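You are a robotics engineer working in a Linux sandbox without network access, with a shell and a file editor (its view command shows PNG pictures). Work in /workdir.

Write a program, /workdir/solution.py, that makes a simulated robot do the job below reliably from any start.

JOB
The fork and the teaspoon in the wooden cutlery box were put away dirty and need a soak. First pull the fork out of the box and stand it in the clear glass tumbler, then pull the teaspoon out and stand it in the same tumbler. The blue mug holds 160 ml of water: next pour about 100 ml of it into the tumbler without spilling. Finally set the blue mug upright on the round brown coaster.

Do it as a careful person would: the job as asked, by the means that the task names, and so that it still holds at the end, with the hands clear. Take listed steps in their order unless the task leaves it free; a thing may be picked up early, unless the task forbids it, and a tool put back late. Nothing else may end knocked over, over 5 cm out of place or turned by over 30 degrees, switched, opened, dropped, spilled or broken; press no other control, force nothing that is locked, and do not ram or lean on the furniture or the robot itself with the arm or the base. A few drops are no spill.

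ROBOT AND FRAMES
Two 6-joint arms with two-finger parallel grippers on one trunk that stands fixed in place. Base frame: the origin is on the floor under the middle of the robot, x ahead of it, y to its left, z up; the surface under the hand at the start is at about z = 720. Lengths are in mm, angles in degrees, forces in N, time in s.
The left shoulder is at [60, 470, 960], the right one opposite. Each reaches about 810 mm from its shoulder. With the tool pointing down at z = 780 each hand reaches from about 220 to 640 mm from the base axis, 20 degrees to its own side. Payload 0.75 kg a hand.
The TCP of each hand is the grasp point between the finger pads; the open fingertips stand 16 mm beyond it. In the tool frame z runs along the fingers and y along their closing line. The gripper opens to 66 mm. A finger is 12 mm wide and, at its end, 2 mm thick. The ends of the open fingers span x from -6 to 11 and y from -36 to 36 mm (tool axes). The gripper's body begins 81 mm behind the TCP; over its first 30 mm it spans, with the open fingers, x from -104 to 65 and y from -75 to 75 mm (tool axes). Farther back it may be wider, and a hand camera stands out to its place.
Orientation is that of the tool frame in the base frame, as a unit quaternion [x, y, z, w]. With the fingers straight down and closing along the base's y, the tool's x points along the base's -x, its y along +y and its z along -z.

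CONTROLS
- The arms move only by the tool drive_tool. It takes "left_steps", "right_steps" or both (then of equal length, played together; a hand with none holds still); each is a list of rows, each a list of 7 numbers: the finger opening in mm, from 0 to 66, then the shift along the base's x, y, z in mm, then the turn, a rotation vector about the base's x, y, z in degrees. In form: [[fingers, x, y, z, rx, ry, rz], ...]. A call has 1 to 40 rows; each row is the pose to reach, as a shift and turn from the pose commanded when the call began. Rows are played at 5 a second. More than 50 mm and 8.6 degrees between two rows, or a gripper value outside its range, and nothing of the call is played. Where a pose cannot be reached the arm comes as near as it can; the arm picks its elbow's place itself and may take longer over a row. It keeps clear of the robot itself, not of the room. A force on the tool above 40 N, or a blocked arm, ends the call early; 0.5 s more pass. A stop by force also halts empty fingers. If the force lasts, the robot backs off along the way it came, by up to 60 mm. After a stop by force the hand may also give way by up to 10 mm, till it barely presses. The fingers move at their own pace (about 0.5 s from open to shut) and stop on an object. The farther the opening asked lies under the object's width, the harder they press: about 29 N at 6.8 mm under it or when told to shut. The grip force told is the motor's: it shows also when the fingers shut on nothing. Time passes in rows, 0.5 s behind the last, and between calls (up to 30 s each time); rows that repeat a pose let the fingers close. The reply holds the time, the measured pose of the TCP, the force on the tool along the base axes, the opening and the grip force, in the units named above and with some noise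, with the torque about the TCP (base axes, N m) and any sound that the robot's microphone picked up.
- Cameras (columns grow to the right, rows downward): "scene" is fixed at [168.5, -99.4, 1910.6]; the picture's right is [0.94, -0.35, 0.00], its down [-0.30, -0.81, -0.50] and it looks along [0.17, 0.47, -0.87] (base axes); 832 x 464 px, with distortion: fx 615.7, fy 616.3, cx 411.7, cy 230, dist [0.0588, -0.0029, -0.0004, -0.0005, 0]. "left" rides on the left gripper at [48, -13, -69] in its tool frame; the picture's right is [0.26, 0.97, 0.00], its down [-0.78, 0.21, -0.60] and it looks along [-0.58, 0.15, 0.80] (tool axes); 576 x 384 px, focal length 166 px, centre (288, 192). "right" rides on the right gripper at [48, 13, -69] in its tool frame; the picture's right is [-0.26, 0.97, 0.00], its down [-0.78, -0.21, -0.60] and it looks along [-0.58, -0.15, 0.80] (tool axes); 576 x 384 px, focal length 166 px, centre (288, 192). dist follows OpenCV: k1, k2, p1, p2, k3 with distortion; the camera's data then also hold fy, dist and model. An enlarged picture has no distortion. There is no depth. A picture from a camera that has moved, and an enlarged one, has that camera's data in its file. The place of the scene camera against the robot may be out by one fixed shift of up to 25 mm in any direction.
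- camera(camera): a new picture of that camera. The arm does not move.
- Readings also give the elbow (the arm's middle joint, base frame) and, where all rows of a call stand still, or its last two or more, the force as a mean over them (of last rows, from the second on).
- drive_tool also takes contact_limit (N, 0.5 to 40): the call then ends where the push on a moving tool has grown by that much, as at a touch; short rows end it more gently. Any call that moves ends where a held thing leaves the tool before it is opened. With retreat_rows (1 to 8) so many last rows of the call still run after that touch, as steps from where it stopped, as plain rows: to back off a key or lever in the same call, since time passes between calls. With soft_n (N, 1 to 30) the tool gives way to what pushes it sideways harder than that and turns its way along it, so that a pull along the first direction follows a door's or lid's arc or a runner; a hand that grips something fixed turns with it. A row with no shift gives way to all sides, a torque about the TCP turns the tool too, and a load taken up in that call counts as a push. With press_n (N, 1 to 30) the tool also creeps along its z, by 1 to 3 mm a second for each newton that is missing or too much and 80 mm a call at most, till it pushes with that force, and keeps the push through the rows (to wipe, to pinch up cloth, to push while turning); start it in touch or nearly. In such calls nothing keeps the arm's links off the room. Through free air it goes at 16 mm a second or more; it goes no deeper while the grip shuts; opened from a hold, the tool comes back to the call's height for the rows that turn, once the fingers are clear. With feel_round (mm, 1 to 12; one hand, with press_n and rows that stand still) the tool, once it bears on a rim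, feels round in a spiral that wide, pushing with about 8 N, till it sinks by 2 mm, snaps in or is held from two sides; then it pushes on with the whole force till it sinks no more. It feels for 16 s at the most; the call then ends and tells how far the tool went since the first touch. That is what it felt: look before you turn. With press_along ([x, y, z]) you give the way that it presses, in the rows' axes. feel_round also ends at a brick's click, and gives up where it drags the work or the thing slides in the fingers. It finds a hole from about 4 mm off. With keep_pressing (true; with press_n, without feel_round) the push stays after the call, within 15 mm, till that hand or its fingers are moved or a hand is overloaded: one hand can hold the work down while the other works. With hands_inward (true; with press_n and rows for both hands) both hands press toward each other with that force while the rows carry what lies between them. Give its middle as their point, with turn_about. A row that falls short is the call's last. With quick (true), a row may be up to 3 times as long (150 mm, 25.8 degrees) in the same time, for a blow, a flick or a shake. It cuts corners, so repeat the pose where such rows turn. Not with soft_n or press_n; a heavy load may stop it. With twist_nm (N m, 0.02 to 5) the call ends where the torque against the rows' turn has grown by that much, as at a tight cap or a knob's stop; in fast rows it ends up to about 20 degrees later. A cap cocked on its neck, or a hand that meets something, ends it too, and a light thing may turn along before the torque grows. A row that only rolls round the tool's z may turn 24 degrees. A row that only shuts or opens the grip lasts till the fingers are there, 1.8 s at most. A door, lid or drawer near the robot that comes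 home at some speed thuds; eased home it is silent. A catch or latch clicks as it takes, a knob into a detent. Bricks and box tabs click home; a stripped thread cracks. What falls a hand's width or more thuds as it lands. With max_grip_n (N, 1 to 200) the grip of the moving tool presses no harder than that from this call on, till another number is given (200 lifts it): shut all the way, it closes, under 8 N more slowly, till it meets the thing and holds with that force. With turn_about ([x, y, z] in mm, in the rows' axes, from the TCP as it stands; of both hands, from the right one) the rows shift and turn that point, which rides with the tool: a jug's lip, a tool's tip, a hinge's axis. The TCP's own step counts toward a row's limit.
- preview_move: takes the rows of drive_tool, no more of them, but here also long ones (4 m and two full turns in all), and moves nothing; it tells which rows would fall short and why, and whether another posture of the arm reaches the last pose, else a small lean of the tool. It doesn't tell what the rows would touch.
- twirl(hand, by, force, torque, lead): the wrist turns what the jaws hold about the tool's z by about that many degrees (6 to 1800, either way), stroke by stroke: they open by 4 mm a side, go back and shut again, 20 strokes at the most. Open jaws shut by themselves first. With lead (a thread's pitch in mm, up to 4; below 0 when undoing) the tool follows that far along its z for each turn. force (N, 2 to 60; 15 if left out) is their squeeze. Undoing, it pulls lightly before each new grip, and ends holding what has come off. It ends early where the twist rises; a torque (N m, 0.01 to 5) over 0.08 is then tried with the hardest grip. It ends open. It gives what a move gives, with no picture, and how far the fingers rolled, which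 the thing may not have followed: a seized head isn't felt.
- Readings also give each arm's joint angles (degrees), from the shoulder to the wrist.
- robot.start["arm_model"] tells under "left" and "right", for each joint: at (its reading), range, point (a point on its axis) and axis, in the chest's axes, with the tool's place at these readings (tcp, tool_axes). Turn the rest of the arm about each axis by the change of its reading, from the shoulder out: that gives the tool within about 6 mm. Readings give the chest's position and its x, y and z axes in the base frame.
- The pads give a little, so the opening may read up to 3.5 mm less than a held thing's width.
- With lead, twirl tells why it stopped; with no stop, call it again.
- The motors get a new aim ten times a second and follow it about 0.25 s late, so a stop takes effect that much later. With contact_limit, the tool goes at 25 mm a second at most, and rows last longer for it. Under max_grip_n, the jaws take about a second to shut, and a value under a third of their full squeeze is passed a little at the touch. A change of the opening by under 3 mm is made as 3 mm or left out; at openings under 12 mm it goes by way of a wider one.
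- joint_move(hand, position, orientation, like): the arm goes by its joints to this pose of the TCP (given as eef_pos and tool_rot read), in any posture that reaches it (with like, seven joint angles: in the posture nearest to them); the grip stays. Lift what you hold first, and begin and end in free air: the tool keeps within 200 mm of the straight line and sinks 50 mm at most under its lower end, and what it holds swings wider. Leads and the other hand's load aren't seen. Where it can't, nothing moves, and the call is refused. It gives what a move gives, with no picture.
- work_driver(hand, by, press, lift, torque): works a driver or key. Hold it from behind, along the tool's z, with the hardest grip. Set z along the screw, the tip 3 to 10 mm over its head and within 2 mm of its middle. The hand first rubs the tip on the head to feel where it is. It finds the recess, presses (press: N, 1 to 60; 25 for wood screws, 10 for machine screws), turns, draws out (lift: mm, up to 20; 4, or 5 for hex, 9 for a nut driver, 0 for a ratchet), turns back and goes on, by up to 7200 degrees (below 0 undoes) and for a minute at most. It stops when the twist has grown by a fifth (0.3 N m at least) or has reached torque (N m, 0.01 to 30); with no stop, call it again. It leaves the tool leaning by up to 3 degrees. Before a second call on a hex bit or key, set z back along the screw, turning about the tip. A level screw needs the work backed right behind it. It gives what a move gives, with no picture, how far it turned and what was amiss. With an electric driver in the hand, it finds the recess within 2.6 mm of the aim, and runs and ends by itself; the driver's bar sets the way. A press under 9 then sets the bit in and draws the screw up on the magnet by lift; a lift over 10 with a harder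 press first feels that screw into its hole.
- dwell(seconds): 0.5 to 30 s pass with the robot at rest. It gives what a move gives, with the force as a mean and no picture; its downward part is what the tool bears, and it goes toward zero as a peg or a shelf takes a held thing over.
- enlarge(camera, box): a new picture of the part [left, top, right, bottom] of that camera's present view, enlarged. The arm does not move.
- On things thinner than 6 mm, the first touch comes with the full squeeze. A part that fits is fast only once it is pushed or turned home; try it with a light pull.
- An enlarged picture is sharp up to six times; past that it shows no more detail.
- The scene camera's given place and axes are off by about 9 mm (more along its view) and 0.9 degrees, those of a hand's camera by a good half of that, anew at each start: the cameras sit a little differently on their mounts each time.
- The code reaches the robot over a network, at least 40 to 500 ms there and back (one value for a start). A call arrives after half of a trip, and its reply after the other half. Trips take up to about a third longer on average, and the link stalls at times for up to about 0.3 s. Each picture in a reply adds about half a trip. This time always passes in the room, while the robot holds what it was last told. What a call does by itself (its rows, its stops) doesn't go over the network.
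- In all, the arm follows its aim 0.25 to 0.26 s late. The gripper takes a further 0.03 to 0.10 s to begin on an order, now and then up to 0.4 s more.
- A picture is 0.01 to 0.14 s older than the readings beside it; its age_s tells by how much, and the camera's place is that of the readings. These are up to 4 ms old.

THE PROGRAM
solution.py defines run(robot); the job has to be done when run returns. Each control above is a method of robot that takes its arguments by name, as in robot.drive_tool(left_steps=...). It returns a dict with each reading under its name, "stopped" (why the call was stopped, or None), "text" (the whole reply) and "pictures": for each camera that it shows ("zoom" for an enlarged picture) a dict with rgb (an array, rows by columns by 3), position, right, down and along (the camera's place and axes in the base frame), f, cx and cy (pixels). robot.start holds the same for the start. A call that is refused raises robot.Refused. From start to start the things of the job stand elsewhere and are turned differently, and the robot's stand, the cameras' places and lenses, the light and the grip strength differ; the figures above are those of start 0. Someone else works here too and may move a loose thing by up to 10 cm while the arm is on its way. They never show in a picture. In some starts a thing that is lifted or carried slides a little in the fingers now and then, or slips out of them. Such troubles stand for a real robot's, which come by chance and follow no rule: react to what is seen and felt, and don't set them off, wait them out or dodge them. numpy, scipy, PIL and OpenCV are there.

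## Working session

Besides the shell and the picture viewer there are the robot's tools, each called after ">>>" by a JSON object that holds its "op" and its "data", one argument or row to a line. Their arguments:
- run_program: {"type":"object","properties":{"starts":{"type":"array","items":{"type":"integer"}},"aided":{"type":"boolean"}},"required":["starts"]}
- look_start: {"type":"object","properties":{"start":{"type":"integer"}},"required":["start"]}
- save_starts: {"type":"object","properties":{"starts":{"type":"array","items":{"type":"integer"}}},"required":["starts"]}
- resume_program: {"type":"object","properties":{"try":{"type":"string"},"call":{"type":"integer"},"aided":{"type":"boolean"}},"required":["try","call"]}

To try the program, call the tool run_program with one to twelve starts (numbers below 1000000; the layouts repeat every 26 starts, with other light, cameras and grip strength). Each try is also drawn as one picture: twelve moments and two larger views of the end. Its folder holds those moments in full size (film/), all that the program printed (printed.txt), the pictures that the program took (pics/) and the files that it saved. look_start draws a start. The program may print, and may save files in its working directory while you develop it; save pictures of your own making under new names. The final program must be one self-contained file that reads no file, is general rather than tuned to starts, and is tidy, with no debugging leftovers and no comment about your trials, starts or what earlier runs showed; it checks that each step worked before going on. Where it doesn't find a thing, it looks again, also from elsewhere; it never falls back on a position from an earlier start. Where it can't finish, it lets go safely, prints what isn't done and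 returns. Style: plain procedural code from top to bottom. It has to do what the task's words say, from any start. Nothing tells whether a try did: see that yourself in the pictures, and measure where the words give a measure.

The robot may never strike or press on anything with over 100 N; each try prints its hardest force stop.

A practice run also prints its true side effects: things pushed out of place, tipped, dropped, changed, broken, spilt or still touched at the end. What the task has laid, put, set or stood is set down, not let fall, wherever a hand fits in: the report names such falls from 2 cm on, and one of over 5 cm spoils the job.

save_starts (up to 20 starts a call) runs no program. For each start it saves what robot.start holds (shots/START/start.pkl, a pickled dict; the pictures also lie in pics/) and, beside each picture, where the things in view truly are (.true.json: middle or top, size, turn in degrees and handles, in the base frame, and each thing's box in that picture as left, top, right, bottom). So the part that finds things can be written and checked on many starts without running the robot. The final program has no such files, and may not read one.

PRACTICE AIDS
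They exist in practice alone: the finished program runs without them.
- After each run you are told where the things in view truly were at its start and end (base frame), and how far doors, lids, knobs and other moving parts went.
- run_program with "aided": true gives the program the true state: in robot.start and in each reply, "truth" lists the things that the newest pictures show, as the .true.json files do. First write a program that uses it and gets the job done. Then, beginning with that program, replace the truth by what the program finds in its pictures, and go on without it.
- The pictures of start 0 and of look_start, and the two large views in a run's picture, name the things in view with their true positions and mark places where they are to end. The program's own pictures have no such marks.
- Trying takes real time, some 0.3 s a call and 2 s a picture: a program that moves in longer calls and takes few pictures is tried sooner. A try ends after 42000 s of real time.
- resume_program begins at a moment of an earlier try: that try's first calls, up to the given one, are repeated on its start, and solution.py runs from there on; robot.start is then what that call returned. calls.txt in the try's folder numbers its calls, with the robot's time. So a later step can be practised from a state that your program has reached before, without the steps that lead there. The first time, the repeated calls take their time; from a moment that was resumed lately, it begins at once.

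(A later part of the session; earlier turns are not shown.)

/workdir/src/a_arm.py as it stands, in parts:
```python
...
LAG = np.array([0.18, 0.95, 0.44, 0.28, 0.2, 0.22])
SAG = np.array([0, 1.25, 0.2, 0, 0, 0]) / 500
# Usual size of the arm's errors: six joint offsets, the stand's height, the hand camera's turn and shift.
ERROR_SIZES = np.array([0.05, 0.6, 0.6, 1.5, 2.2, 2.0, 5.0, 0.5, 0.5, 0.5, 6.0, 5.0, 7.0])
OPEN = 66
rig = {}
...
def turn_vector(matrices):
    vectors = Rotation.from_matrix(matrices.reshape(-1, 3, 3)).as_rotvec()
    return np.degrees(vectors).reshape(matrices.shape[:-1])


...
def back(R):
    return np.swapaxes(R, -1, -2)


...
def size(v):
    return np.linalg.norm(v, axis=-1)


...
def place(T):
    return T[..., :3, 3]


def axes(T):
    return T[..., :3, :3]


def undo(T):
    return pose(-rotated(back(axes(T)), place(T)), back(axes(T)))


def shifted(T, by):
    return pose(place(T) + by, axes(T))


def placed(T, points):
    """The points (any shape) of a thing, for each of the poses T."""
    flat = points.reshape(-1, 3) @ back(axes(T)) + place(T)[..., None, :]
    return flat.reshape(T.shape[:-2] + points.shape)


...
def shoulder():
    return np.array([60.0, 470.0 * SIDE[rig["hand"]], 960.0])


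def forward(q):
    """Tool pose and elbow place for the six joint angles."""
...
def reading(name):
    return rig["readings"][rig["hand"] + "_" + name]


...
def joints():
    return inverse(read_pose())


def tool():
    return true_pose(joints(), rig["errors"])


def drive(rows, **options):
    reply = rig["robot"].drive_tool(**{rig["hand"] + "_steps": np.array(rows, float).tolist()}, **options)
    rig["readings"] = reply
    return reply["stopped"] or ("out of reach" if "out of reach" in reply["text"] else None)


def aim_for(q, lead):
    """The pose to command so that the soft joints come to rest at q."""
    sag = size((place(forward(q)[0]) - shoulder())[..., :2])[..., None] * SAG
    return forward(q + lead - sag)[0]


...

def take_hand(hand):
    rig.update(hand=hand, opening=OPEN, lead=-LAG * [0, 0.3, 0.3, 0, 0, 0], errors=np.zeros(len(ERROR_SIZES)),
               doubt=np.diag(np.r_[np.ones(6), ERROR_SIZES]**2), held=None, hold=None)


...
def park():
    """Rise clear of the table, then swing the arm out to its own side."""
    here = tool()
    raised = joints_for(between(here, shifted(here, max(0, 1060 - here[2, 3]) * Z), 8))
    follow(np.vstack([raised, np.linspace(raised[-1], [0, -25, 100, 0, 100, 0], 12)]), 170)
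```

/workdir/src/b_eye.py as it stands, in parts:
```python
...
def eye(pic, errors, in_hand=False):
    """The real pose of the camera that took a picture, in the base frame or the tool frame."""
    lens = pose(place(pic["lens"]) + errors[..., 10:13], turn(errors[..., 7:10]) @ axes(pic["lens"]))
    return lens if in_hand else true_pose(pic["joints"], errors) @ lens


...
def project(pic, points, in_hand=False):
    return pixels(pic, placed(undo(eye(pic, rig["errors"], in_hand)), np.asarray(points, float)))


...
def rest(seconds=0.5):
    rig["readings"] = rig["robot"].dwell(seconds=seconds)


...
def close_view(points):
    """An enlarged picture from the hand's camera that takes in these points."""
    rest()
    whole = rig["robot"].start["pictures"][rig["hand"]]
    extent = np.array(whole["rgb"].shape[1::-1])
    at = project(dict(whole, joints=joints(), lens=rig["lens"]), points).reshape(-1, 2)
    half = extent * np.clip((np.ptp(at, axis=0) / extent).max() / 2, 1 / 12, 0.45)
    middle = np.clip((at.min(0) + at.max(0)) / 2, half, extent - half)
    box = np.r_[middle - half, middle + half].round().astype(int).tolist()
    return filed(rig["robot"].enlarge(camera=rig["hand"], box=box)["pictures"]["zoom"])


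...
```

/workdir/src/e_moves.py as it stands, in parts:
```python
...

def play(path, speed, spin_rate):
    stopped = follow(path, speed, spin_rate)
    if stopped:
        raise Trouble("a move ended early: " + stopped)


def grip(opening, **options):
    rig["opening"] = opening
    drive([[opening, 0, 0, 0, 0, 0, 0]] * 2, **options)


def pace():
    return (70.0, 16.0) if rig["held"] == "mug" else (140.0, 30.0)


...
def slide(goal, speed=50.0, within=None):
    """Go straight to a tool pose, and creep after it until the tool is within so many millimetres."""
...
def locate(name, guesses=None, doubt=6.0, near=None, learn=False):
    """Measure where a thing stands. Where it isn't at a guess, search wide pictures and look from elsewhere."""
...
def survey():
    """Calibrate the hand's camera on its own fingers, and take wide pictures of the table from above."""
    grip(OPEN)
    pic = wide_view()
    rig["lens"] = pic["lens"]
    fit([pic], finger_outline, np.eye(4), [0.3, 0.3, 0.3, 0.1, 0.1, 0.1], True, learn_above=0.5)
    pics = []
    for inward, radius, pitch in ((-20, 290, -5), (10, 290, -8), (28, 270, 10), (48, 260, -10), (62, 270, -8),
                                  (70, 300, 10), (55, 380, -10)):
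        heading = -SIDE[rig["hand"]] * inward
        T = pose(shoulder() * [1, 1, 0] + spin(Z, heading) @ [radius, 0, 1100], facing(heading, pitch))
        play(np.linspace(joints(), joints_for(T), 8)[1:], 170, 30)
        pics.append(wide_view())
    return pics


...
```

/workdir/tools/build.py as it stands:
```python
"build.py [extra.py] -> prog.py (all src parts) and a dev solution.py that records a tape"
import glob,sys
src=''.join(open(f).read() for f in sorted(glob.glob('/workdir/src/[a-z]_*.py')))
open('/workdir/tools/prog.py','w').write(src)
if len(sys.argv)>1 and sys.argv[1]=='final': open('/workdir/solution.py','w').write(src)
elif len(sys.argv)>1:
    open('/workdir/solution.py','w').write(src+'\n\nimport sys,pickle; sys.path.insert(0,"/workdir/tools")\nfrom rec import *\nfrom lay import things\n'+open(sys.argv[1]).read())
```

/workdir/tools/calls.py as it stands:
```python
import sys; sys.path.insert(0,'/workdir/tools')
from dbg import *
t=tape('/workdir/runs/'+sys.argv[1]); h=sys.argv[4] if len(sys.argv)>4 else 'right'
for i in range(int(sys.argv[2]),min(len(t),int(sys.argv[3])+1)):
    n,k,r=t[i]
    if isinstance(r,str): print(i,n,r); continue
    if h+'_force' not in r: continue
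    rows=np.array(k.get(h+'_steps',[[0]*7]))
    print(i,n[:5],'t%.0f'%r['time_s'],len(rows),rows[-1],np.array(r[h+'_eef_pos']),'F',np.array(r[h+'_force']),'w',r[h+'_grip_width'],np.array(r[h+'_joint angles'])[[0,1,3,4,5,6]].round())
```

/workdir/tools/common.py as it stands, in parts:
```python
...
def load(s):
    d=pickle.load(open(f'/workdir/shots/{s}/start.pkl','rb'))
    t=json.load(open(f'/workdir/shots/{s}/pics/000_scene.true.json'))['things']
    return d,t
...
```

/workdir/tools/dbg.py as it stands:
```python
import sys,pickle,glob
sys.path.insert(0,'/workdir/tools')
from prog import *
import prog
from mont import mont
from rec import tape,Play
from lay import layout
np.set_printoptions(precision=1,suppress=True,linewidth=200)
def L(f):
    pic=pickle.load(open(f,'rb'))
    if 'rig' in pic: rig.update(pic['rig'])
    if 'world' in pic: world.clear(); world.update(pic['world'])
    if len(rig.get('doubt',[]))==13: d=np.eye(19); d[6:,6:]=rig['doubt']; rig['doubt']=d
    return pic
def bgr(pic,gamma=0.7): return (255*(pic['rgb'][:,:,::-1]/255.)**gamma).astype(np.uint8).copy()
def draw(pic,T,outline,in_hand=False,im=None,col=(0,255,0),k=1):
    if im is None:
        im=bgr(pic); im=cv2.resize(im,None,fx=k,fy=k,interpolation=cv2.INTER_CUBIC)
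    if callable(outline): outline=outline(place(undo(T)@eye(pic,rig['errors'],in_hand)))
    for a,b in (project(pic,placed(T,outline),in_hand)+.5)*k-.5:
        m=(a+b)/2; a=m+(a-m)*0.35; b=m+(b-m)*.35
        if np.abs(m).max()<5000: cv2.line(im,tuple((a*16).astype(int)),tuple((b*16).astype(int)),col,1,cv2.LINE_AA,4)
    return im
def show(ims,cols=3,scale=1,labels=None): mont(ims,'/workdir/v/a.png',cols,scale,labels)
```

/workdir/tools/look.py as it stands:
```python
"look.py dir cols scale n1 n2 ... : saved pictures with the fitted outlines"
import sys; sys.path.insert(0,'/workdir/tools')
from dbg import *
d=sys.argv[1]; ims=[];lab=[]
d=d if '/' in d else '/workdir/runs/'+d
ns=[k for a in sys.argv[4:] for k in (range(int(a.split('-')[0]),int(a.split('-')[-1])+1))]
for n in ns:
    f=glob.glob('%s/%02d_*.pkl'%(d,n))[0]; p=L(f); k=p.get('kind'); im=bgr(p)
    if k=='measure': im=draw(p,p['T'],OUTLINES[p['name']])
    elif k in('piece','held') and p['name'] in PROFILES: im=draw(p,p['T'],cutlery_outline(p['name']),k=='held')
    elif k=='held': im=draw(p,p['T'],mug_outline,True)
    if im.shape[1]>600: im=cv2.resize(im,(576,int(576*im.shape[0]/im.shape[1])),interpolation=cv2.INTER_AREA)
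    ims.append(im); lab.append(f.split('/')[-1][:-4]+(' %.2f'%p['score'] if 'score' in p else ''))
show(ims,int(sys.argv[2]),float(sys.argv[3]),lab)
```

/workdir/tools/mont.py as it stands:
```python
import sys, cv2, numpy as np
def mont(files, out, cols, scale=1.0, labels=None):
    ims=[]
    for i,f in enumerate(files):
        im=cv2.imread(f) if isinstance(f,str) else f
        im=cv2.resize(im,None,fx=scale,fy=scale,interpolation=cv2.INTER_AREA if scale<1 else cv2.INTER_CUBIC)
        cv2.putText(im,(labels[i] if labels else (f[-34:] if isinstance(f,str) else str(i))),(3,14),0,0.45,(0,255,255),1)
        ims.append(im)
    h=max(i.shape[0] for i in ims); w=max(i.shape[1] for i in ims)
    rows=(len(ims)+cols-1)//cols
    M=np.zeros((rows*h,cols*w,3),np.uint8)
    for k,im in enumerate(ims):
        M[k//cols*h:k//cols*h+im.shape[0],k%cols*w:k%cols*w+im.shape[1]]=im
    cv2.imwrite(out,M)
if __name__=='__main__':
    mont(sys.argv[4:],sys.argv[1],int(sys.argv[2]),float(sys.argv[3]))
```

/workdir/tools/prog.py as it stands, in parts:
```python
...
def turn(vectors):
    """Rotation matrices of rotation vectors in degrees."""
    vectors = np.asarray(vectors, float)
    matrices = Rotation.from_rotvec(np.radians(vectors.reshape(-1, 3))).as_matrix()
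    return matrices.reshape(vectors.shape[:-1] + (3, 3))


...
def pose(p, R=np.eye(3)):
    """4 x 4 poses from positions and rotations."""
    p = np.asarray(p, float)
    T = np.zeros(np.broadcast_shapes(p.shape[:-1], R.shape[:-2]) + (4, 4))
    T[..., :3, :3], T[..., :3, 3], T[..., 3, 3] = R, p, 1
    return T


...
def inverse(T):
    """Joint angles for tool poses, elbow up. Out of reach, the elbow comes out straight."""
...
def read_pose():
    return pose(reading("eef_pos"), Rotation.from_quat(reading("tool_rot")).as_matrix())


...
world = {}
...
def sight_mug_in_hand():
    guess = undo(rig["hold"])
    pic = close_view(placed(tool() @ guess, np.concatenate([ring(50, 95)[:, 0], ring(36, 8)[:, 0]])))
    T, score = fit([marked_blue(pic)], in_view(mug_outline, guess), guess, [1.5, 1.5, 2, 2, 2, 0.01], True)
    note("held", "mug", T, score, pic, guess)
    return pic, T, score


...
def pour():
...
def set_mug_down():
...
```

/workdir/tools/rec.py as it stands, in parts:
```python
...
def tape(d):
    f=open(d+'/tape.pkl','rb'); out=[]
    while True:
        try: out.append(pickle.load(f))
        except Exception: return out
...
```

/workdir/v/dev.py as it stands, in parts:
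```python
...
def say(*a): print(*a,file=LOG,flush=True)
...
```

```bash
cd /workdir && tail -n +11 runs/019_start3/log.txt | cut -c1-150; python3 tools/calls.py 019_start3 138 155;  python3 tools/look.py 019_start3 4 0.65 22-32 34-36 39 40 43-47
```

```text
 12 c41 t68 measure coaster 0.73 [402.8 -90.7 721.8] moved [-3.2 -2.7  1.8] [ 0.3 -0.1 -0. ] 
 13 c44 t74 measure mug 0.83 [336.8 113.9 723.5] moved [-3.2 -2.1  3.5] [ 0.9 -0.6 -0. ] 
 14 c47 t79 measure tumbler 0.63 [ 263.1 -122.5  720.2] moved [1.1 1.5 0.2] [ 0.4 -0.1  0. ] 
 15 c50 t88 measure box 0.71 [ 634.9 -161.7  719.6] moved [-0.5 -2.3 -0.4] [ 0.4  0.2 -0. ] [-0.2 -0.3  1.6  3.7  0.5 -1.2]
 16 c52 t90 piece fork 0.60 [611.  -82.5 858.8] moved [-1.   0.1  0.1] [-0.7 -0.9  1.9] 
 17 c52 t90 grasp fork [ 46.6  54.8  58.  -68.3  43.1  76.1] [ 53.1  43.8  69.7 -90.3  51.6  94.5]
 17 c56 t95 piece fork 0.75 [614.  -83.7 860.2] moved [ 2.  -1.1  1.6] [ 0.5 -3.2 -2.6] 
 18 c58 t100 snap at fork [613.8 -83.1 864.9] w 42.1
 20 c62 t102 snap gripped fork [614.5 -83.1 866.2] w 2.7
 22 c68 t108 held fork 0.58 [4.3 0.7 4.1] moved [ 0.8  0.5 -1. ] [ 0.3 -9.2  6.7] 
 23 c71 t117 measure tumbler 0.67 [ 262.1 -122.6  719.3] moved [-0.8  0.6 -0.9] [ 0.3 -0.  -0. ] 
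 24 c71 t117 stand fork 65.2607197501782 [  36.6    9.1  141.2   80.1   53.8 -153.3]
 24 c74 t122 held fork 0.61 [ 5.1 -0.4  5.1] moved [ 1.2 -0.8 -1.9] [ 2.3 -6.6  1.8] 
 25 c74 t122 snap over [ 175.8 -174.9  989.3] w 2.7
 27 c79 t129 snap down [ 192.  -163.7  880.3] w 2.7
 29 c83 t131 snap open [ 190.7 -164.7  877.4] w 35.6
 31 c87 t134 snap away [ 215.2 -211.1  911.7] w 35.6
 33 c93 t146 measure box 0.74 [ 634.2 -161.6  720. ] moved [-1.1  0.8  0.3] [0.3 0.1 0.2] [-0.2 -0.3  1.6  3.7  0.5 -1.2]
 34 c95 t148 piece teaspoon 0.69 [ 657.7 -117.   830.3] moved [-0.9 -1.8 -0.7] [-1.  -0.7  2.1] 
 35 c95 t148 grasp teaspoon [ 39.4  56.9  60.3 -75.8  28.9  55.6] [  44.8   45.4   73.3 -103.8   39.    80.1]
 35 c99 t154 piece teaspoon 0.58 [ 658.3 -113.7  830. ] moved [-0.3  1.5 -1. ] [0.2 1.9 4.3] 
 36 c100 t157 snap at teaspoon [ 656.8 -110.7  834.5] w 41.6
 38 c104 t160 snap gripped teaspoon [ 658.2 -110.5  835.7] w 0.0
 40 c110 t165 held teaspoon 0.78 [ 3.3 -0.8  2.4] moved [-0.2 -0.2  1.1] [-2.7 -2.8 -1.5] 
 41 c113 t172 measure tumbler 0.57 [ 261.  -123.   721.7] moved [-1.   0.1  2.4] [-0.4  0.   0. ] 
 42 c113 t172 stand teaspoon 18.212066119159566 [ 77.9  44.3  81.1 -50.8  84.5  97.6]
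 42 c116 t177 held teaspoon 0.79 [4.7 0.5 3.3] moved [-0.   0.  -0.9] [-5.4 -4.  -2.7] 
 43 c116 t177 snap over [312.5 -67.9 960.8] w 0.0
 45 c122 t185 snap down [298.5 -82.7 849. ] w 0.0
 47 c126 t187 snap open [299.5 -83.3 849.1] w 35.9
 49 c130 t191 snap away [258.8 -53.8 881.1] w 35.9
 51 c136 t197 measure mug 0.80 [338.5 112.4 723.4] moved [-0.1  2.7 -0. ] [ 1.2  0.5 -0. ] 
 52 c140 t205 measure mug 0.89 [335.7 111.9 722.2] moved [-0.2 -0.8 -1.2] [ 0.2  0.1 -0. ] 
 53 c140 t205 grasp mug [ 60.4  54.9  54.8  21.3  54.7 114.9] -0.9135454576426012
 53 c144 t211 snap at mug [305.4  94.7 806.5] w 44.0
 55 c151 t218 held mug 0.81 [-29.3  35.7  76.5] moved [-0.4  0.6  1.5] [-0.5  1.6 -0. ] 
 56 c154 t221 held mug 0.69 [-29.8  33.4  84.4] moved [-2.  -2.7 -5.9] [-4.2  2.8  0. ] 
cpu 25
138 drive t204 18 [  44.    -6.1   60.3 -123.4   12.2   40.7  -55.7] [324.   78.1 858.4] F [-13.2 -21.2   0.2] w 44.0 [ 59.  47.  58.  20.  59. 116.]
139 dwell t205 1 [0 0 0 0 0 0 0] [323.9  78.1 858. ] F [-13.  -22.5   0.5] w 44.0 [ 59.  47.  58.  20.  59. 116.]
141 drive t209 13 [ 44.  -10.7  22.6 -56.1   0.8   0.5   0.6] [313.7  97.9 801.6] F [-13.  -24.4   4.5] w 44.0 [ 60.  55.  55.  22.  55. 114.]
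142 drive t210 2 [44.  -0.2 -3.9 -6.5 -0.9 -0.  -0.5] [315.4  98.7 799.7] F [ 1.1 -0.3  3.8] w 44.0 [ 60.  55.  55.  21.  54. 115.]
143 drive t210 2 [44.  -0.2  0.6  8.4  0.6  0.3  0.3] [313.2  98.1 799.2] F [-1.3 -1.1  0. ] w 44.0 [ 60.  55.  55.  22.  55. 115.]
144 drive t212 3 [44.   6.3  2.5  9.4  0.7 -0.9 -0.5] [316.2 100.  805.5] F [-12.5 -21.5  -0.8] w 44.0 [ 60.  55.  54.  21.  55. 115.]
145 dwell t213 1 [0 0 0 0 0 0 0] [316.2 100.  805.5] F [-13.2 -20.6  -0.9] w 44.0 [ 60.  55.  54.  21.  55. 115.]
148 drive t216 2 [0. 0. 0. 0. 0. 0. 0.] [316.   98.8 804.4] F [-13.1 -22.4   0.9] w 6.2 [ 60.  55.  54.  21.  56. 115.]
149 drive t217 2 [0. 0. 0. 0. 0. 0. 0.] [316.   98.8 804.4] F [-13.7 -21.7   0.4] w 6.2 [ 60.  55.  54.  21.  56. 115.]
150 dwell t218 1 [0 0 0 0 0 0 0] [316.   98.8 804.4] F [-13.8 -22.1  -0.2] w 6.2 [ 60.  55.  54.  21.  56. 115.]
152 drive t221 8 [ 0.  -4.1  2.4 42.5  0.9 -0.3  0.2] [312.3  94.  813.5] F [ -1.2  -2.1 -14.1] w 6.5 [ 60.  54.  54.  20.  58. 117.]
153 dwell t222 1 [0 0 0 0 0 0 0] [312.3  94.1 813.7] F [ -1.3  -2.1 -13.7] w 6.5 [ 60.  54.  54.  20.  58. 117.]
155 drive t223 40 [   0.  -127.2 -161.5  200.6   -3.5  -10.9   86.1] [309.5  90.4 812.3] F [-13.2 -24.2  -1.9] w 5.9 [ 61.  53.  55.  20.  58. 117.]
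```

View /workdir/v/a.png

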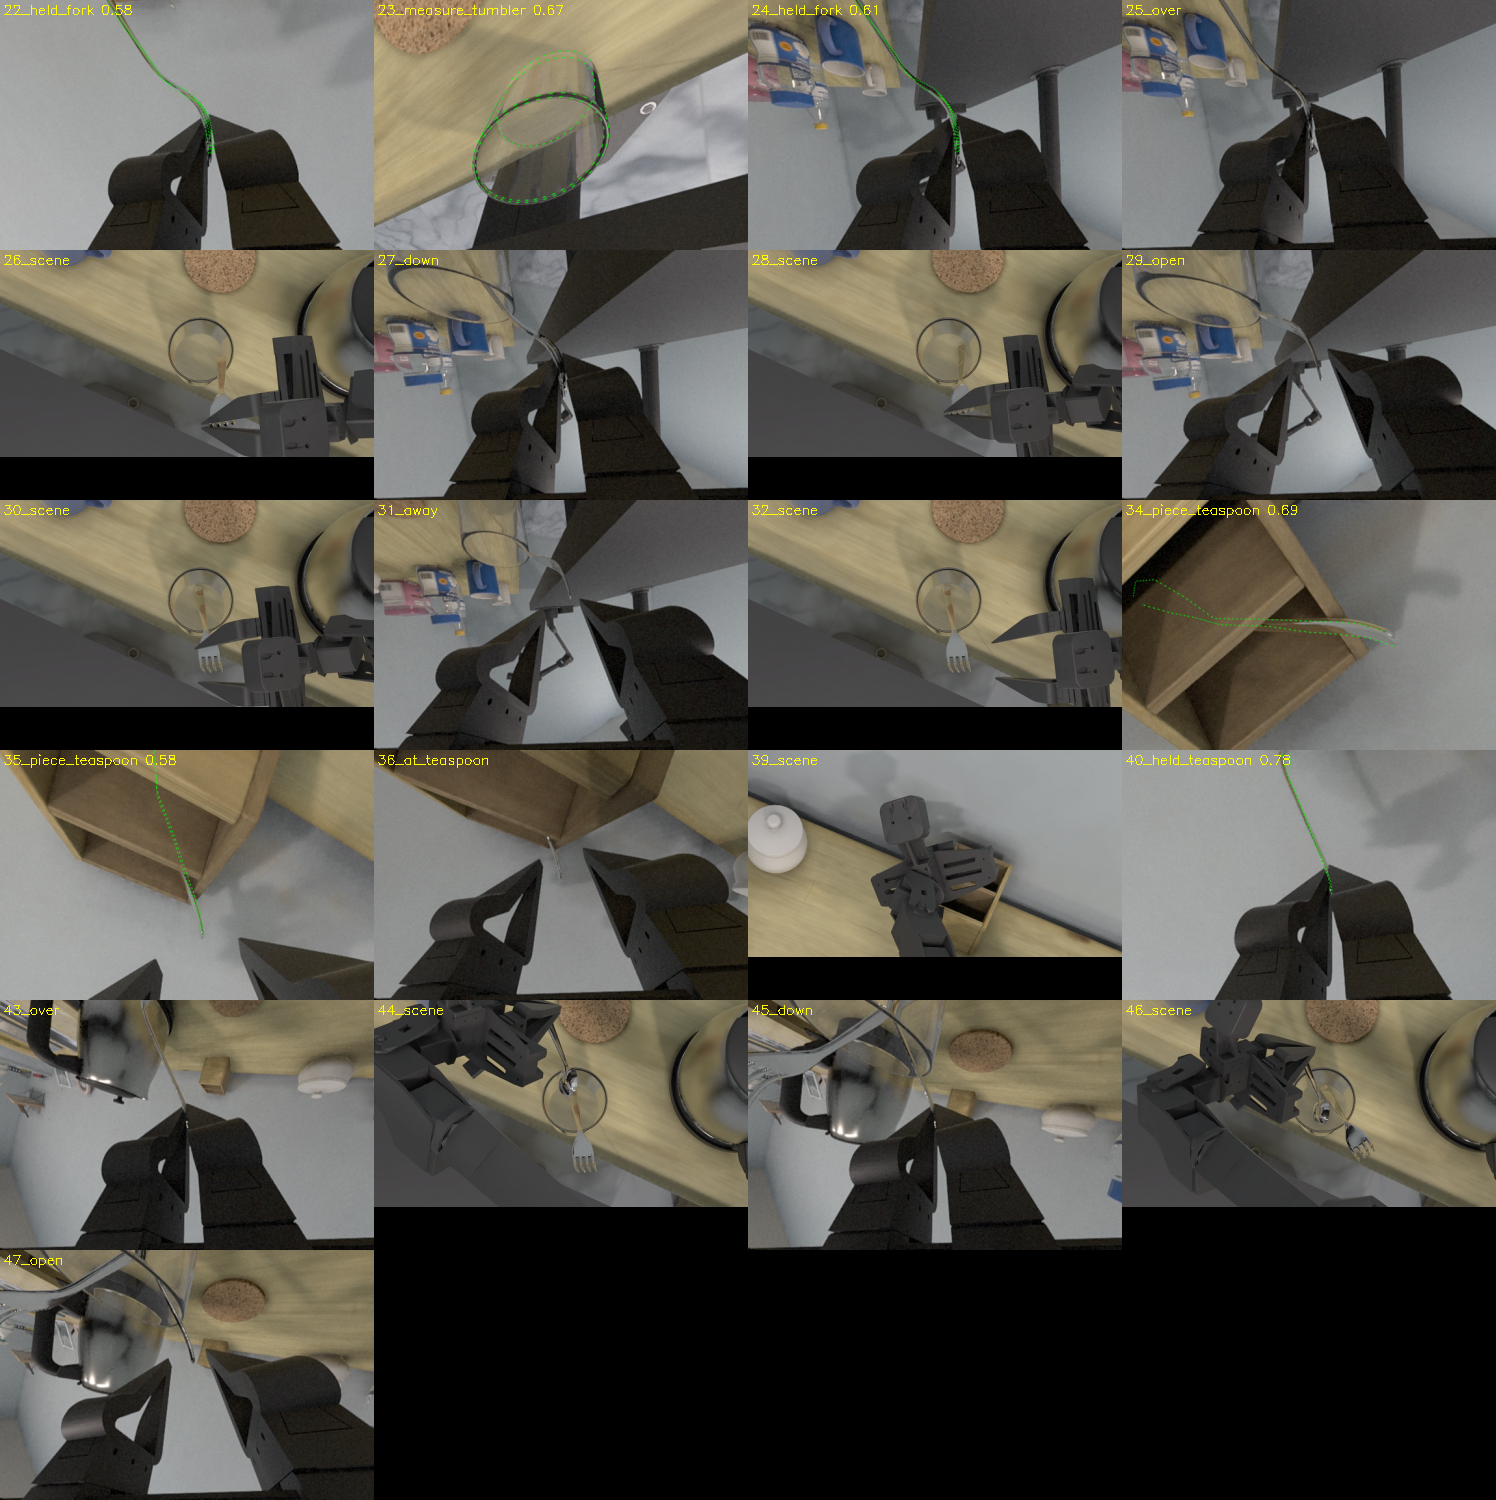

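```bash
cd /workdir
python3 - <<'E'
p='src/a_arm.py'; s=open(p).read()
s=s.replace('''# Usual size of the arm's errors''','''# Degrees that each joint gives under the filled mug, for each millimetre of its lever.
GIVE = np.array([0, 0.0022, 0.0025, 0.015, 0.015, 0.015])
# Usual size of the arm's errors''')
a=s.index('def aim_for'); b=s.index('def take_hand')
s=s[:a]+'''def levers(q):
    """How many millimetres the held thing's middle sinks for each radian of each joint."""
    nudged = forward(q[..., None, :] + np.vstack([np.zeros(6), np.degrees(0.001) * np.eye(6)]))[0]
    heights = placed(nudged, rig["middle"])[..., 2]
    return (heights[..., :1] - heights[..., 1:]) / 0.001


def aim_for(q, lead, weight):
    """The pose to command so that the soft joints come to rest at q, bearing a share of the filled mug's weight."""
    sag = size((place(forward(q)[0]) - shoulder())[..., :2])[..., None] * SAG + weight[..., None] * GIVE * levers(q)
    return forward(q + lead - sag)[0]


def follow(path, speed=130.0, spin_rate=28.0, weight=None):
    """Play a path of joint angles smoothly, leading each joint by its lag and sag. Returns why it stopped."""
    path = np.vstack([joints(), path])
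    weight = rig["weight"] if weight is None else weight
    T = forward(path)[0]
    swing = np.maximum(size(turn_vector(axes(T[1:]) @ back(axes(T[:-1])))), np.abs(np.diff(path[:, 2])) * 1.3)
    clock = np.r_[0, np.cumsum(np.maximum(size(np.diff(place(T), axis=0)) / speed, swing / spin_rate))]
    count = int(np.ceil(5 * (clock[-1] + abs(weight - rig["weight"])) + 1e-6))
    ramp = min(count, 4)
    pace = np.convolve(np.ones(count), np.ones(ramp))
    s = np.r_[0, np.cumsum(pace), pace.sum()] / pace.sum()
    steps = np.stack([np.interp(s * clock[-1], clock, column) for column in path.T], 1)
    leads = [rig["lead"]]
    for change in np.diff(steps, axis=0):
        leads.append(np.clip(leads[-1] + np.clip(8 * change, -0.8, 0.8), -LAG, LAG))
    aims = aim_for(steps, np.array(leads), rig["weight"] + s * (weight - rig["weight"]))
    rig["weight"] = weight
    for first in range(0, len(aims) - 1, 40):
        start, ends = aims[first], aims[first + 1:first + 41]
        stopped = drive(np.c_[np.full(len(ends), rig["opening"]), place(ends) - place(start),
                              turn_vector(axes(ends) @ axes(start).T)])
        if stopped:
            rig.update(lead=np.zeros(6), weight=0.0)
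            return stopped
    rig["lead"] = np.clip(leads[-1] + 0.5 * (steps[-1] - joints()), -LAG, LAG)
    return None


'''+s[b:]
s=s.replace("held=None, hold=None)","held=None, hold=None, weight=0.0, middle=np.zeros(3))")
open(p,'w').write(s)
p='src/b_eye.py'; s=open(p).read()
s=s.replace('''    whole = rig["robot"].start["pictures"][rig["hand"]]
    extent = np.array(whole["rgb"].shape[1::-1])
    at = project(dict(whole, joints=joints(), lens=rig["lens"]), points).reshape(-1, 2)
''','''    extent = np.array([2 * rig["cx"], 2 * rig["cy"]]).round()
    at = project(dict(rig, joints=joints()), points).reshape(-1, 2)
''')
open(p,'w').write(s)
p='src/e_moves.py'; s=open(p).read()
s=s.replace('''    rig["lens"] = pic["lens"]
''','''    rig.update({key: pic[key] for key in ("lens", "f", "cx", "cy")})
''').replace('''def play(path, speed, spin_rate):
    stopped = follow(path, speed, spin_rate)''','''def play(path, speed, spin_rate, weight=None):
    stopped = follow(path, speed, spin_rate, weight)''').replace("(70.0, 16.0) if","(55.0, 13.0) if").replace("(140.0, 30.0)","(120.0, 26.0)")
open(p,'w').write(s)
E
cat > v/resume.py <<'E'
import glob
def restore(robot,d,n):
    p=pickle.load(open(glob.glob('/workdir/runs/%s/%02d_*.pkl'%(d,n))[0],'rb')); take_hand(p['rig']['hand']); rig.update(p['rig']); world.update(p['world'])
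    s=pickle.load(open('/workdir/runs/%s/01_survey.pkl'%d,'rb')); rig.update({k:s[k] for k in('f','cx','cy')})
    st=dict(robot.start); st['pictures']=tape('/workdir/runs/'+d)[0]['pictures']; robot.start=st
    rig.update(robot=robot,readings=st)
    if 'right_eef_pos' not in st: rest()
    return p
E
cat > v/exp4.py <<'E'
def _run(robot):
    global follow
    restore(robot,'019_start3',55)
    f0=follow
    def follow(path,*a,**k):
        q0=joints(); st=f0(path,*a,**k); say('   follow',st and 'STOP','err',path[-1]-joints(),'lever',levers(joints()).round(),'F',np.array(reading('force')),'q',joints().round()); return st
    rig['middle']=placed(undo(rig['hold']),42*Z)
    here=tool()
    play(joints()[None],10,4,1.0)
    slide(shifted(here,35*Z),25)
    pic,T,sc=sight_mug_in_hand(); rig['hold']=undo(T); rig['middle']=placed(T,42*Z)
    pour()
    set_mug_down()
    grip(OPEN); locate('mug'); locate('tumbler'); park()
E
cat v/dev.py v/resume.py v/exp4.py > v/tmp.py; python3 tools/build.py v/tmp.py
```

```text
(no output)
```

>>> {"op": "resume_program", "data": {
  "try": "019_start3",
  "call": 150
}}

```text
start 3: the program crashed; ended at 226 s after 5 calls; force stops 1, the hardest at 40 N; side effects: mug is still touched; picture: runs/020_start3/film.png
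truly, at the start (base frame, mm): fork middle [623.0, -145.0, 804.0], turned 89.0 degrees; tumbler middle [276.0, -129.0, 766.0], turned 14.0 degrees; teaspoon middle [670.0, -159.0, 784.0], turned -92.0 degrees; mug middle [352.0, 88.0, 767.0], turned -93.0 degrees; coaster middle [416.0, -98.0, 723.0], turned -16.0 degrees; kettle lid middle [390.0, -317.0, 935.0], turned to -0.0 degrees (shut 0.0, open 82.0); lid middle [481.0, 153.0, 873.0], turned -81.0 degrees; kettle middle [366.0, -329.0, 835.0], turned -151.0 degrees; coffee jar middle [481.0, 153.0, 801.0], turned -81.0 degrees; lid middle [513.0, 293.0, 930.0], turned -91.0 degrees; kettle switch middle [300.0, -366.0, 757.0], turned to -0.0 degrees (shut 0.0, open 14.0); kettle base middle [392.0, -314.0, 730.0], turned -91.0 degrees; mug middle [333.0, 268.0, 767.0], turned -91.0 degrees; water bottle middle [513.0, 293.0, 826.0], turned -91.0 degrees; sugar bowl lid middle [626.0, 111.0, 796.0], turned -71.0 degrees; sugar bowl middle [626.0, 111.0, 752.0], turned -71.0 degrees
truly, at the end (base frame, mm): fork middle [262.0, -155.0, 809.0], turned -129.0 degrees; tumbler middle [276.0, -129.0, 766.0], turned 14.0 degrees; teaspoon middle [282.0, -115.0, 788.0], turned -141.0 degrees; mug middle [343.0, 86.0, 771.0], turned -95.0 degrees; coaster middle [416.0, -98.0, 723.0], turned -16.0 degrees; coffee jar middle [481.0, 153.0, 801.0], turned -81.0 degrees; lid middle [481.0, 153.0, 873.0], turned -81.0 degrees; mug middle [333.0, 268.0, 767.0], turned -91.0 degrees; water bottle middle [513.0, 293.0, 826.0], turned -91.0 degrees; lid middle [513.0, 293.0, 930.0], turned -91.0 degrees; sugar bowl lid middle [626.0, 111.0, 796.0], turned -71.0 degrees; sugar bowl middle [626.0, 111.0, 752.0], turned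 -71.0 degrees; lid middle [638.0, 271.0, 827.0], turned -86.0 degrees; tea tin middle [638.0, 271.0, 776.0], turned -86.0 degrees; kettle base middle [392.0, -314.0, 730.0], turned -91.0 degrees; cutlery box middle [644.0, -166.0, 767.0], turned -91.0 degrees
truly, parts that move: kettle lid turns from 0 (shut) to 82 (open) degrees: -0 at the start, -0 to -0 on the way, -0 at the end; kettle switch turns from 0 (shut) to 14 (open) degrees: -0 at the start, -0 to -0 on the way, -0 at the end
   [5 t=226] ['stops so far: 1, the hardest at 40 N', 'stopped in row 3 (right hand): the force on the tool passed its limit at 40 N (the readings are from after the stop); the commanded pose is now the measured one']
Traceback (most recent call last):
  File "solution.py", line 1187, in run
    try: _run(Rec(robot))
         ~~~~^^^^^^^^^^^^
  File "solution.py", line 1208, in _run
    pour()
    ~~~~^^
  File "solution.py", line 1098, in pour
    locate("tumbler", near=paths[0, merits.argmax(), 0])
    ~~~~~~^^^^^^^^^^^^^^^^^^^^^^^^^^^^^^^^^^^^^^^^^^^^^^
  File "solution.py", line 925, in locate
    travel(used[-1])
    ~~~~~~^^^^^^^^^^
  File "solution.py", line 875, in travel
    play(joints_for(ways[merits.argmax(), 1:]), *pace())
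    ~~~~^^^^^^^^^^^^^^^^^^^^^^^^^^^^^^^^^^^^^^^^^^^^^^^^
  File "solution.py", line 843, in play
    raise Trouble("a move ended early: " + stopped)
<run_path>.Trouble: a move ended early: stopped in row 3 (right hand): the force on the tool passed its limit at 40 N (the readings are from after the stop); the commanded pose is now the measured one
```

```bash
cd /workdir && cat runs/020_start3/log.txt | cut -c1-200; python3 tools/calls.py 020_start3 1 9; python3 - <<'E'
import sys; sys.path.insert(0,'/workdir/tools')
from dbg import *
t=tape('/workdir/runs/020_start3'); print(np.array(t[5][1]['right_steps'])[:5]); print(t[2][2]['right_ft_torque'],t[2][2]['right_finger_force'])
E
python3 tools/look.py 019_start3 3 0.9 52 53 54 55 56; cp v/a.png v/b.png
```

```text
   follow None err [ 0.1 -0.1  0.7 -0.5  1.4  0.1] lever [  0. 663. 383. -38.  87.  16.] F [ 1.7  5.1 -5.6] q [ 60.  55.  53.  21.  54. 115.]
   follow None err [-0.1 -2.7  0.7 -0.2  0.  -0.1] lever [  0. 650. 371. -39.  74.  14.] F [  7.9  15.2 -22.5] q [ 60.  55.  52.  20.  59. 117.]
  1 c4 t224 held mug 0.45 [-33.   33.6  82.4] moved [ 1.4 -1.  -5.3] [-3.3  0.8 -0. ] 
   follow STOP err [  22.4  -28.7   22.7  -32.3   35.6 -153.8] lever [  0. 647. 368. -36.  72.  14.] F [-13.8 -21.8  -4. ] q [ 61.  55.  52.  20.  59. 117.]
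cpu 0
1 drive t221 10 [ 0.   5.1 10.2 23.5  3.3 -1.5 -0.4] [320.9 105.5 810. ] F [ 1.7  5.1 -5.6] w 6.8 [ 60.  55.  53.  22.  54. 115.]
2 drive t224 11 [ 0.  -7.1 -2.9 42.7 -0.5  0.3  0.7] [313.5  97.6 815.5] F [  7.9  15.2 -22.5] w 6.5 [ 60.  55.  52.  20.  59. 117.]
3 dwell t225 1 [0 0 0 0 0 0 0] [313.5  97.6 815.6] F [  8.2  14.2 -22.1] w 6.5 [ 60.  55.  52.  20.  59. 117.]
5 drive t226 40 [   0.  -113.  -157.9  131.6   -4.   -11.1   80.6] [310.2  97.  811.7] F [-13.8 -21.8  -4. ] w 6.2 [ 61.  55.  52.  20.  59. 117.]
[[  0.   -1.1  -1.4  -2.1  -0.1  -0.2   0.3]
 [  0.   -2.1  -3.1  -0.7  -0.1  -0.4   0.4]
 [  0.   -3.6  -5.6   1.4  -0.1  -0.7   0.6]
 [  0.   -5.7  -9.1   4.1  -0.1  -1.    0.8]
 [  0.   -7.8 -12.8   6.8  -0.1  -1.4   1. ]]
[0.38, -0.18, -0.2] 7.9
```

View /workdir/v/b.png

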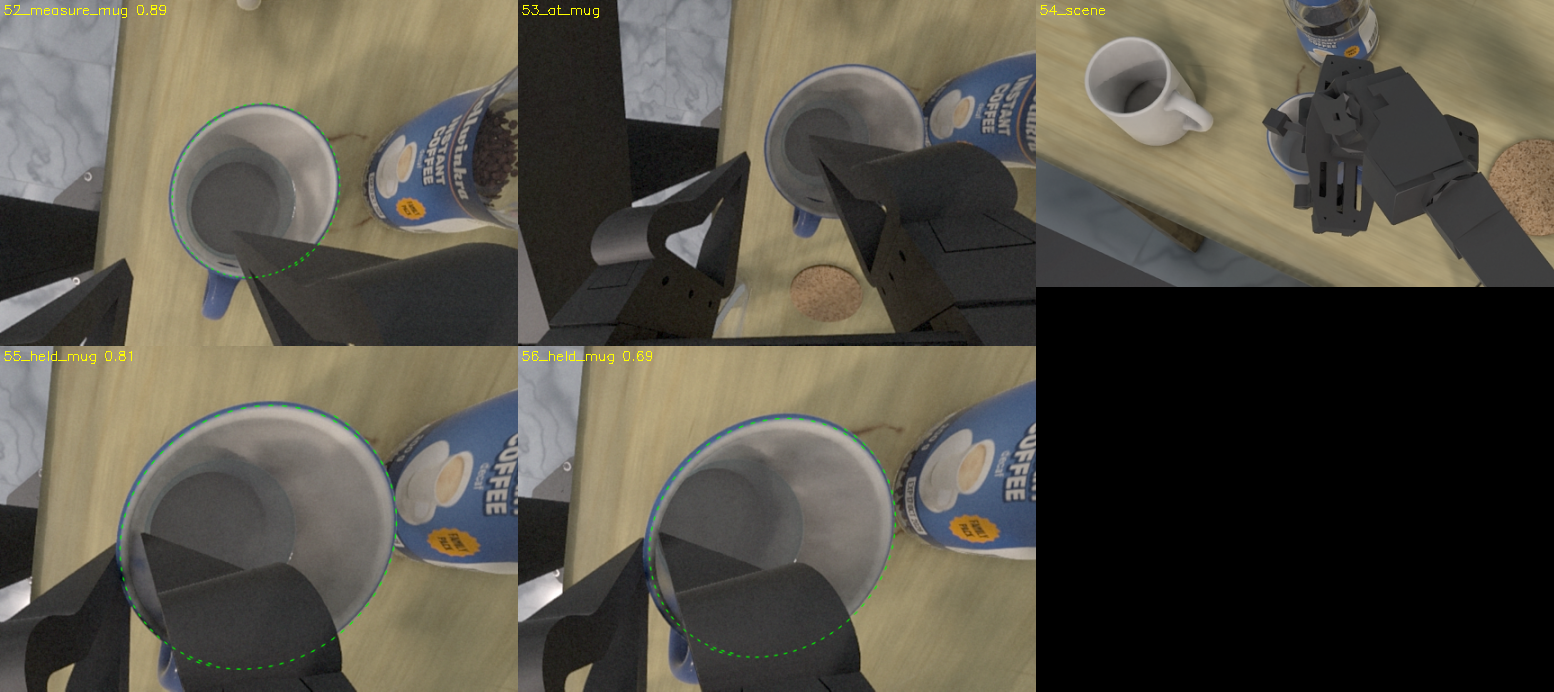

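```bash
cd /workdir && cat > tools/cmd.py <<'E'
"reconstruct absolute commands from a tape: yields (call, q_measured, q_commanded, force, last step in q)"
import sys; sys.path.insert(0,'/workdir/tools')
from dbg import *
def commands(calls,start,h='right'):
    take_hand(h); rig['readings']=start; C=read_pose()
    for i,(n,k,r) in enumerate(calls,1):
        if isinstance(r,str) or h+'_eef_pos' not in r: continue
        q0=joints(); rig['readings']=r
        if h+'_steps' not in k: continue
        row=np.array(k[h+'_steps'][-1]); C=pose(place(C)+row[1:4],turn(row[4:])@axes(C))
        if r['stopped']: C=read_pose()
        yield i,joints(),inverse(C),np.array(reading('force')),joints()-q0,r
if __name__=='__main__':
    t=tape('/workdir/runs/019_start3'); t2=tape('/workdir/runs/020_start3')
    for i,q,c,F,dq,r in commands(t[1:151]+t2[1:],t[0]):
        if i>52 and np.abs(dq).max()>0.05 or i>147: print(i,q.round(),'cmd-q',c-q,'dq',dq.round(1)[1:3],'F',F.round(),r['right_finger_force'])
E
python3 tools/cmd.py
```

```text
53 [ 40.  27.  76. -27.  46.  73.] cmd-q [-0.4  0.5 -1.4  1.3 -0.  -0.9] dq [0.  0.1] F [-16. -14.  -2.] 0.0
54 [ 51.  46.  69. -69.  46.  81.] cmd-q [-0.3  0.5 -1.5  0.9  0.6 -0.9] dq [18.2 -7. ] F [-15. -20.   2.] 0.1
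57 [ 46.  55.  57. -67.  43.  75.] cmd-q [-0.1  0.8 -2.1  1.1  0.5 -1.2] dq [  9.2 -12. ] F [-13. -12.   5.] 0.1
58 [ 46.  55.  58. -68.  43.  76.] cmd-q [ 0.2  0.9 -1.6  1.   0.7 -1.2] dq [0.  0.6] F [6. 6. 3.] 0.0
62 [ 46.  55.  58. -69.  43.  75.] cmd-q [ 0.2  0.9 -1.7  1.8  0.7 -0.7] dq [-0.   0.1] F [3. 2. 6.] 32.8
66 [ 53.  45.  69. -89.  52.  95.] cmd-q [ 0.1 -2.5 -0.2  0.3  0.3 -0.1] dq [-9.9 11.1] F [17. 20. -6.] 32.7
69 [  43.    5.  105.   30.   45. -126.] cmd-q [ 0.3  0.   1.4 -0.1 -2.6 -0.1] dq [-40.   35.9] F [2. 2. 7.] 32.6
72 [  37.  -13.  138.   66.   60. -125.] cmd-q [ 0.4  0.7  0.5  0.3 -1.8 -0.4] dq [-18.1  33.1] F [2. 0. 7.] 32.8
78 [  36.    9.  141.   80.   54. -153.] cmd-q [ 0.4  1.3 -0.5  1.1 -1.4 -0.7] dq [22.1  2.9] F [-9. -8.  8.] 32.7
79 [  37.    9.  141.   80.   54. -153.] cmd-q [ 0.6  1.2  0.   0.8 -1.1 -0.2] dq [ 0.5 -0.1] F [-5. -3.  8.] 33.3
83 [  37.   10.  141.   80.   54. -153.] cmd-q [ 0.5  0.7  0.   1.2 -1.1 -1. ] dq [0.4 0.1] F [-2. -1.  5.] 0.0
87 [  25.    2.  141.   67.   62. -146.] cmd-q [ 0.5 -0.7 -0.2  0.9 -1.5 -1.1] dq [-7.5 -0.4] F [ -3.   1. -10.] 0.1
91 [ 41.  27.  76. -28.  47.  74.] cmd-q [-0.5  0.6 -1.3  1.1 -0.4 -0.7] dq [ 25.1 -64.4] F [-16. -14.  -1.] 0.1
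96 [ 41.  27.  76. -28.  47.  74.] cmd-q [-0.5  0.5 -1.2  1.1 -0.5 -0.8] dq [ 0.  -0.1] F [-15. -11.  -0.] 0.1
97 [ 43.  46.  76. -82.  30.  66.] cmd-q [ 0.3  0.8 -1.3  1.6  0.5 -1.9] dq [18.3 -0.1] F [0. 2. 5.] 0.0
100 [ 39.  57.  60. -75.  28.  55.] cmd-q [ 0.1  1.1 -3.   1.9  1.2 -2. ] dq [ 11.3 -16. ] F [-19. -15.   8.] 0.0
104 [ 39.  57.  60. -75.  29.  55.] cmd-q [ 0.1  1.  -2.6  2.4  1.  -2.5] dq [ 0.2 -0.4] F [-10.  -8.   6.] 30.6
108 [  45.   47.   73. -103.   39.   79.] cmd-q [ 0.3 -2.3 -0.5  1.   1.1 -0.6] dq [-10.5  12.9] F [19. 18. -8.] 29.6
111 [ 73.  18.  84. -17.  63. 102.] cmd-q [-0.5 -0.1  0.6  1.3 -1.2 -0.7] dq [-28.6  10.8] F [2. 7. 6.] 30.0
114 [ 77.  37.  71. -52.  94.  83.] cmd-q [-0.   0.7 -0.4  0.3  0.   0.5] dq [ 19.  -12.7] F [1. 5. 6.] 29.6
120 [ 78.  44.  81. -51.  84.  98.] cmd-q [-0.3  0.9 -1.   0.8 -0.  -0.2] dq [ 7.3 10.5] F [1. 5. 5.] 30.0
121 [ 78.  45.  81. -51.  85.  97.] cmd-q [-0.7  0.6 -1.3  0.2  0.1 -0.2] dq [ 0.4 -0.7] F [ -4. -20.   4.] 29.6
122 [ 78.  45.  81. -51.  85.  98.] cmd-q [-0.7 -1.5 -0.4  0.4 -0.3 -0.1] dq [-0.1  0.2] F [ 2. 18. -5.] 30.1
126 [ 78.  45.  81. -51.  85.  98.] cmd-q [-0.5 -1.4 -0.5  0.4 -0.3 -0.2] dq [-0.   0.1] F [ 3. 17. -5.] 0.1
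130 [ 83.  45.  73. -48.  92.  95.] cmd-q [-0.2  0.8 -2.   0.8  0.8 -0.3] dq [ 0.2 -7.7] F [ -2. -22.   1.] 0.0
134 [64. 30. 67. -8. 64. 68.] cmd-q [-0.6 -2.  -0.   1.4 -0.3 -1.2] dq [-14.9  -5.7] F [12. 25.  4.] 0.0
137 [64. 30. 68. -7. 64. 68.] cmd-q [-0.5 -1.9 -0.1  1.  -0.2 -0.9] dq [ 0. -0.] F [ 2.  5. -4.] 0.0
138 [ 59.  47.  58.  20.  59. 116.] cmd-q [-0.4  0.3 -0.3  2.2 -1.  -1.9] dq [17.3 -9.4] F [-13. -21.   0.] 0.1
141 [ 60.  55.  55.  21.  55. 115.] cmd-q [-0.2  0.5 -0.8  2.1 -1.2 -1.7] dq [ 7.7 -3.5] F [-13. -24.   4.] 0.0
142 [ 60.  55.  55.  21.  54. 115.] cmd-q [-0.2  0.5 -0.   1.8 -0.8 -1.6] dq [0.1 0.1] F [ 1. -0.  4.] 0.0
143 [ 60.  55.  55.  22.  55. 115.] cmd-q [-0.4 -0.3 -0.2  2.1 -0.5 -1.7] dq [-0.   0.2] F [-1. -1.  0.] 0.1
144 [ 60.  55.  54.  21.  56. 116.] cmd-q [-0.6 -0.7  0.2  2.1 -1.4 -2.1] dq [ 0.  -1.3] F [-12. -22.  -1.] 0.0
148 [ 60.  55.  54.  21.  56. 115.] cmd-q [-0.6 -0.7  0.   2.1 -1.4 -1.9] dq [-0.   0.2] F [-13. -22.   1.] 6.3
149 [ 60.  55.  54.  21.  56. 115.] cmd-q [-0.6 -0.7  0.   2.1 -1.4 -1.9] dq [0. 0.] F [-14. -22.   0.] 5.6
151 [ 60.  55.  53.  21.  54. 115.] cmd-q [-0.5 -2.1 -0.3  2.3 -1.1 -2. ] dq [-0.1 -0.5] F [ 2.  5. -6.] 7.2
152 [ 60.  55.  52.  20.  59. 117.] cmd-q [-0.2 -5.8  0.2  1.9 -1.3 -1.7] dq [-0.1 -1.6] F [  8.  15. -22.] 7.9
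155 [ 61.  55.  52.  20.  59. 117.] cmd-q [0. 0. 0. 0. 0. 0.] dq [0.1 0.6] F [-14. -22.  -4.] 5.5
```

```bash
cd /workdir && cat > v/exp5.py <<'E'
def _run(robot):
    restore(robot,'019_start3',53)
    def rep(tag): say(tag,joints().round(2),'F',np.array(reading('force')),'w',reading('grip_width'),reading('finger_force'),'z %.1f'%tool()[2,3])
    rep('start')
    grip(3.5,max_grip_n=6); rep('soft'); grip(0,max_grip_n=200); rep('hard')
    q=joints()
    def step(dq,n=2):
        nonlocal q
        a,b=forward(q)[0],forward(q+dq)[0]; q=q+dq
        row=np.r_[0,place(b)-place(a),turn_vector(axes(b)@axes(a).T)]
        return drive([row*(i+1)/n for i in range(n)]+[row])
    for i in range(14):
        if step(np.array([0,-0.7,0,0,0.7,0])): break
        rep('j2 %.1f'%(-0.7*i-0.7))
    rig.update(held='mug',hold=undo(world['mug'])@forward(q+[0,9.8,0,0,-9.8,0]+rig['errors'][:6])[0])
    sight_mug_in_hand()
    for i in range(6):
        if step(np.array([0,-0.5,1.0,0,0,0])): break
        rep('j23 %d'%i)
E
cat v/dev.py v/resume.py v/exp5.py > v/tmp.py; python3 tools/build.py v/tmp.py
```

```text
(no output)
```

>>> {"op": "resume_program", "data": {
  "try": "019_start3",
  "call": 145
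}}

```text
start 3: the program ran to its end; ended at 241 s after 19 calls; force stops 1, the hardest at 40 N; side effects: mug is still touched; picture: runs/021_start3/film.png
truly, at the start (base frame, mm): fork middle [623.0, -145.0, 804.0], turned 89.0 degrees; tumbler middle [276.0, -129.0, 766.0], turned 14.0 degrees; teaspoon middle [670.0, -159.0, 784.0], turned -92.0 degrees; mug middle [352.0, 88.0, 767.0], turned -93.0 degrees; coaster middle [416.0, -98.0, 723.0], turned -16.0 degrees; kettle lid middle [390.0, -317.0, 935.0], turned to -0.0 degrees (shut 0.0, open 82.0); lid middle [481.0, 153.0, 873.0], turned -81.0 degrees; kettle middle [366.0, -329.0, 835.0], turned -151.0 degrees; coffee jar middle [481.0, 153.0, 801.0], turned -81.0 degrees; lid middle [513.0, 293.0, 930.0], turned -91.0 degrees; kettle switch middle [300.0, -366.0, 757.0], turned to -0.0 degrees (shut 0.0, open 14.0); kettle base middle [392.0, -314.0, 730.0], turned -91.0 degrees; mug middle [333.0, 268.0, 767.0], turned -91.0 degrees; water bottle middle [513.0, 293.0, 826.0], turned -91.0 degrees; sugar bowl lid middle [626.0, 111.0, 796.0], turned -71.0 degrees; sugar bowl middle [626.0, 111.0, 752.0], turned -71.0 degrees
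truly, at the end (base frame, mm): fork middle [262.0, -155.0, 809.0], turned -129.0 degrees; tumbler middle [276.0, -129.0, 766.0], turned 14.0 degrees; teaspoon middle [282.0, -115.0, 788.0], turned -141.0 degrees; mug middle [329.0, 65.0, 768.0], turned -88.0 degrees; coaster middle [416.0, -98.0, 723.0], turned -16.0 degrees; coffee jar middle [481.0, 153.0, 801.0], turned -81.0 degrees; lid middle [481.0, 153.0, 873.0], turned -81.0 degrees; mug middle [333.0, 268.0, 767.0], turned -91.0 degrees; water bottle middle [513.0, 293.0, 826.0], turned -91.0 degrees; sugar bowl lid middle [626.0, 111.0, 796.0], turned -71.0 degrees; sugar bowl middle [626.0, 111.0, 752.0], turned -71.0 degrees; lid middle [513.0, 293.0, 930.0], turned -91.0 degrees; kettle base middle [392.0, -314.0, 730.0], turned -91.0 degrees; kettle middle [366.0, -329.0, 835.0], turned -151.0 degrees; lid middle [638.0, 271.0, 827.0], turned -86.0 degrees; tea tin middle [638.0, 271.0, 776.0], turned -86.0 degrees
truly, parts that move: kettle lid turns from 0 (shut) to 82 (open) degrees: -0 at the start, -0 to -0 on the way, -0 at the end; kettle switch turns from 0 (shut) to 14 (open) degrees: -0 at the start, -0 to -0 on the way, -0 at the end
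   [11 t=232] ['stops so far: 1, the hardest at 40 N', 'stopped in row 3 (right hand): the force on the tool passed its limit at 40 N (the readings are from after the stop); the commanded pose is now the measured one']
   [14 t=235] ['stops so far: 1, the hardest at 40 N']
   [15 t=236] ['stops so far: 1, the hardest at 40 N']
   [16 t=237] ['stops so far: 1, the hardest at 40 N']
   [17 t=238] ['stops so far: 1, the hardest at 40 N']
   [18 t=240] ['stops so far: 1, the hardest at 40 N']
   [19 t=241] ['stops so far: 1, the hardest at 40 N']
```

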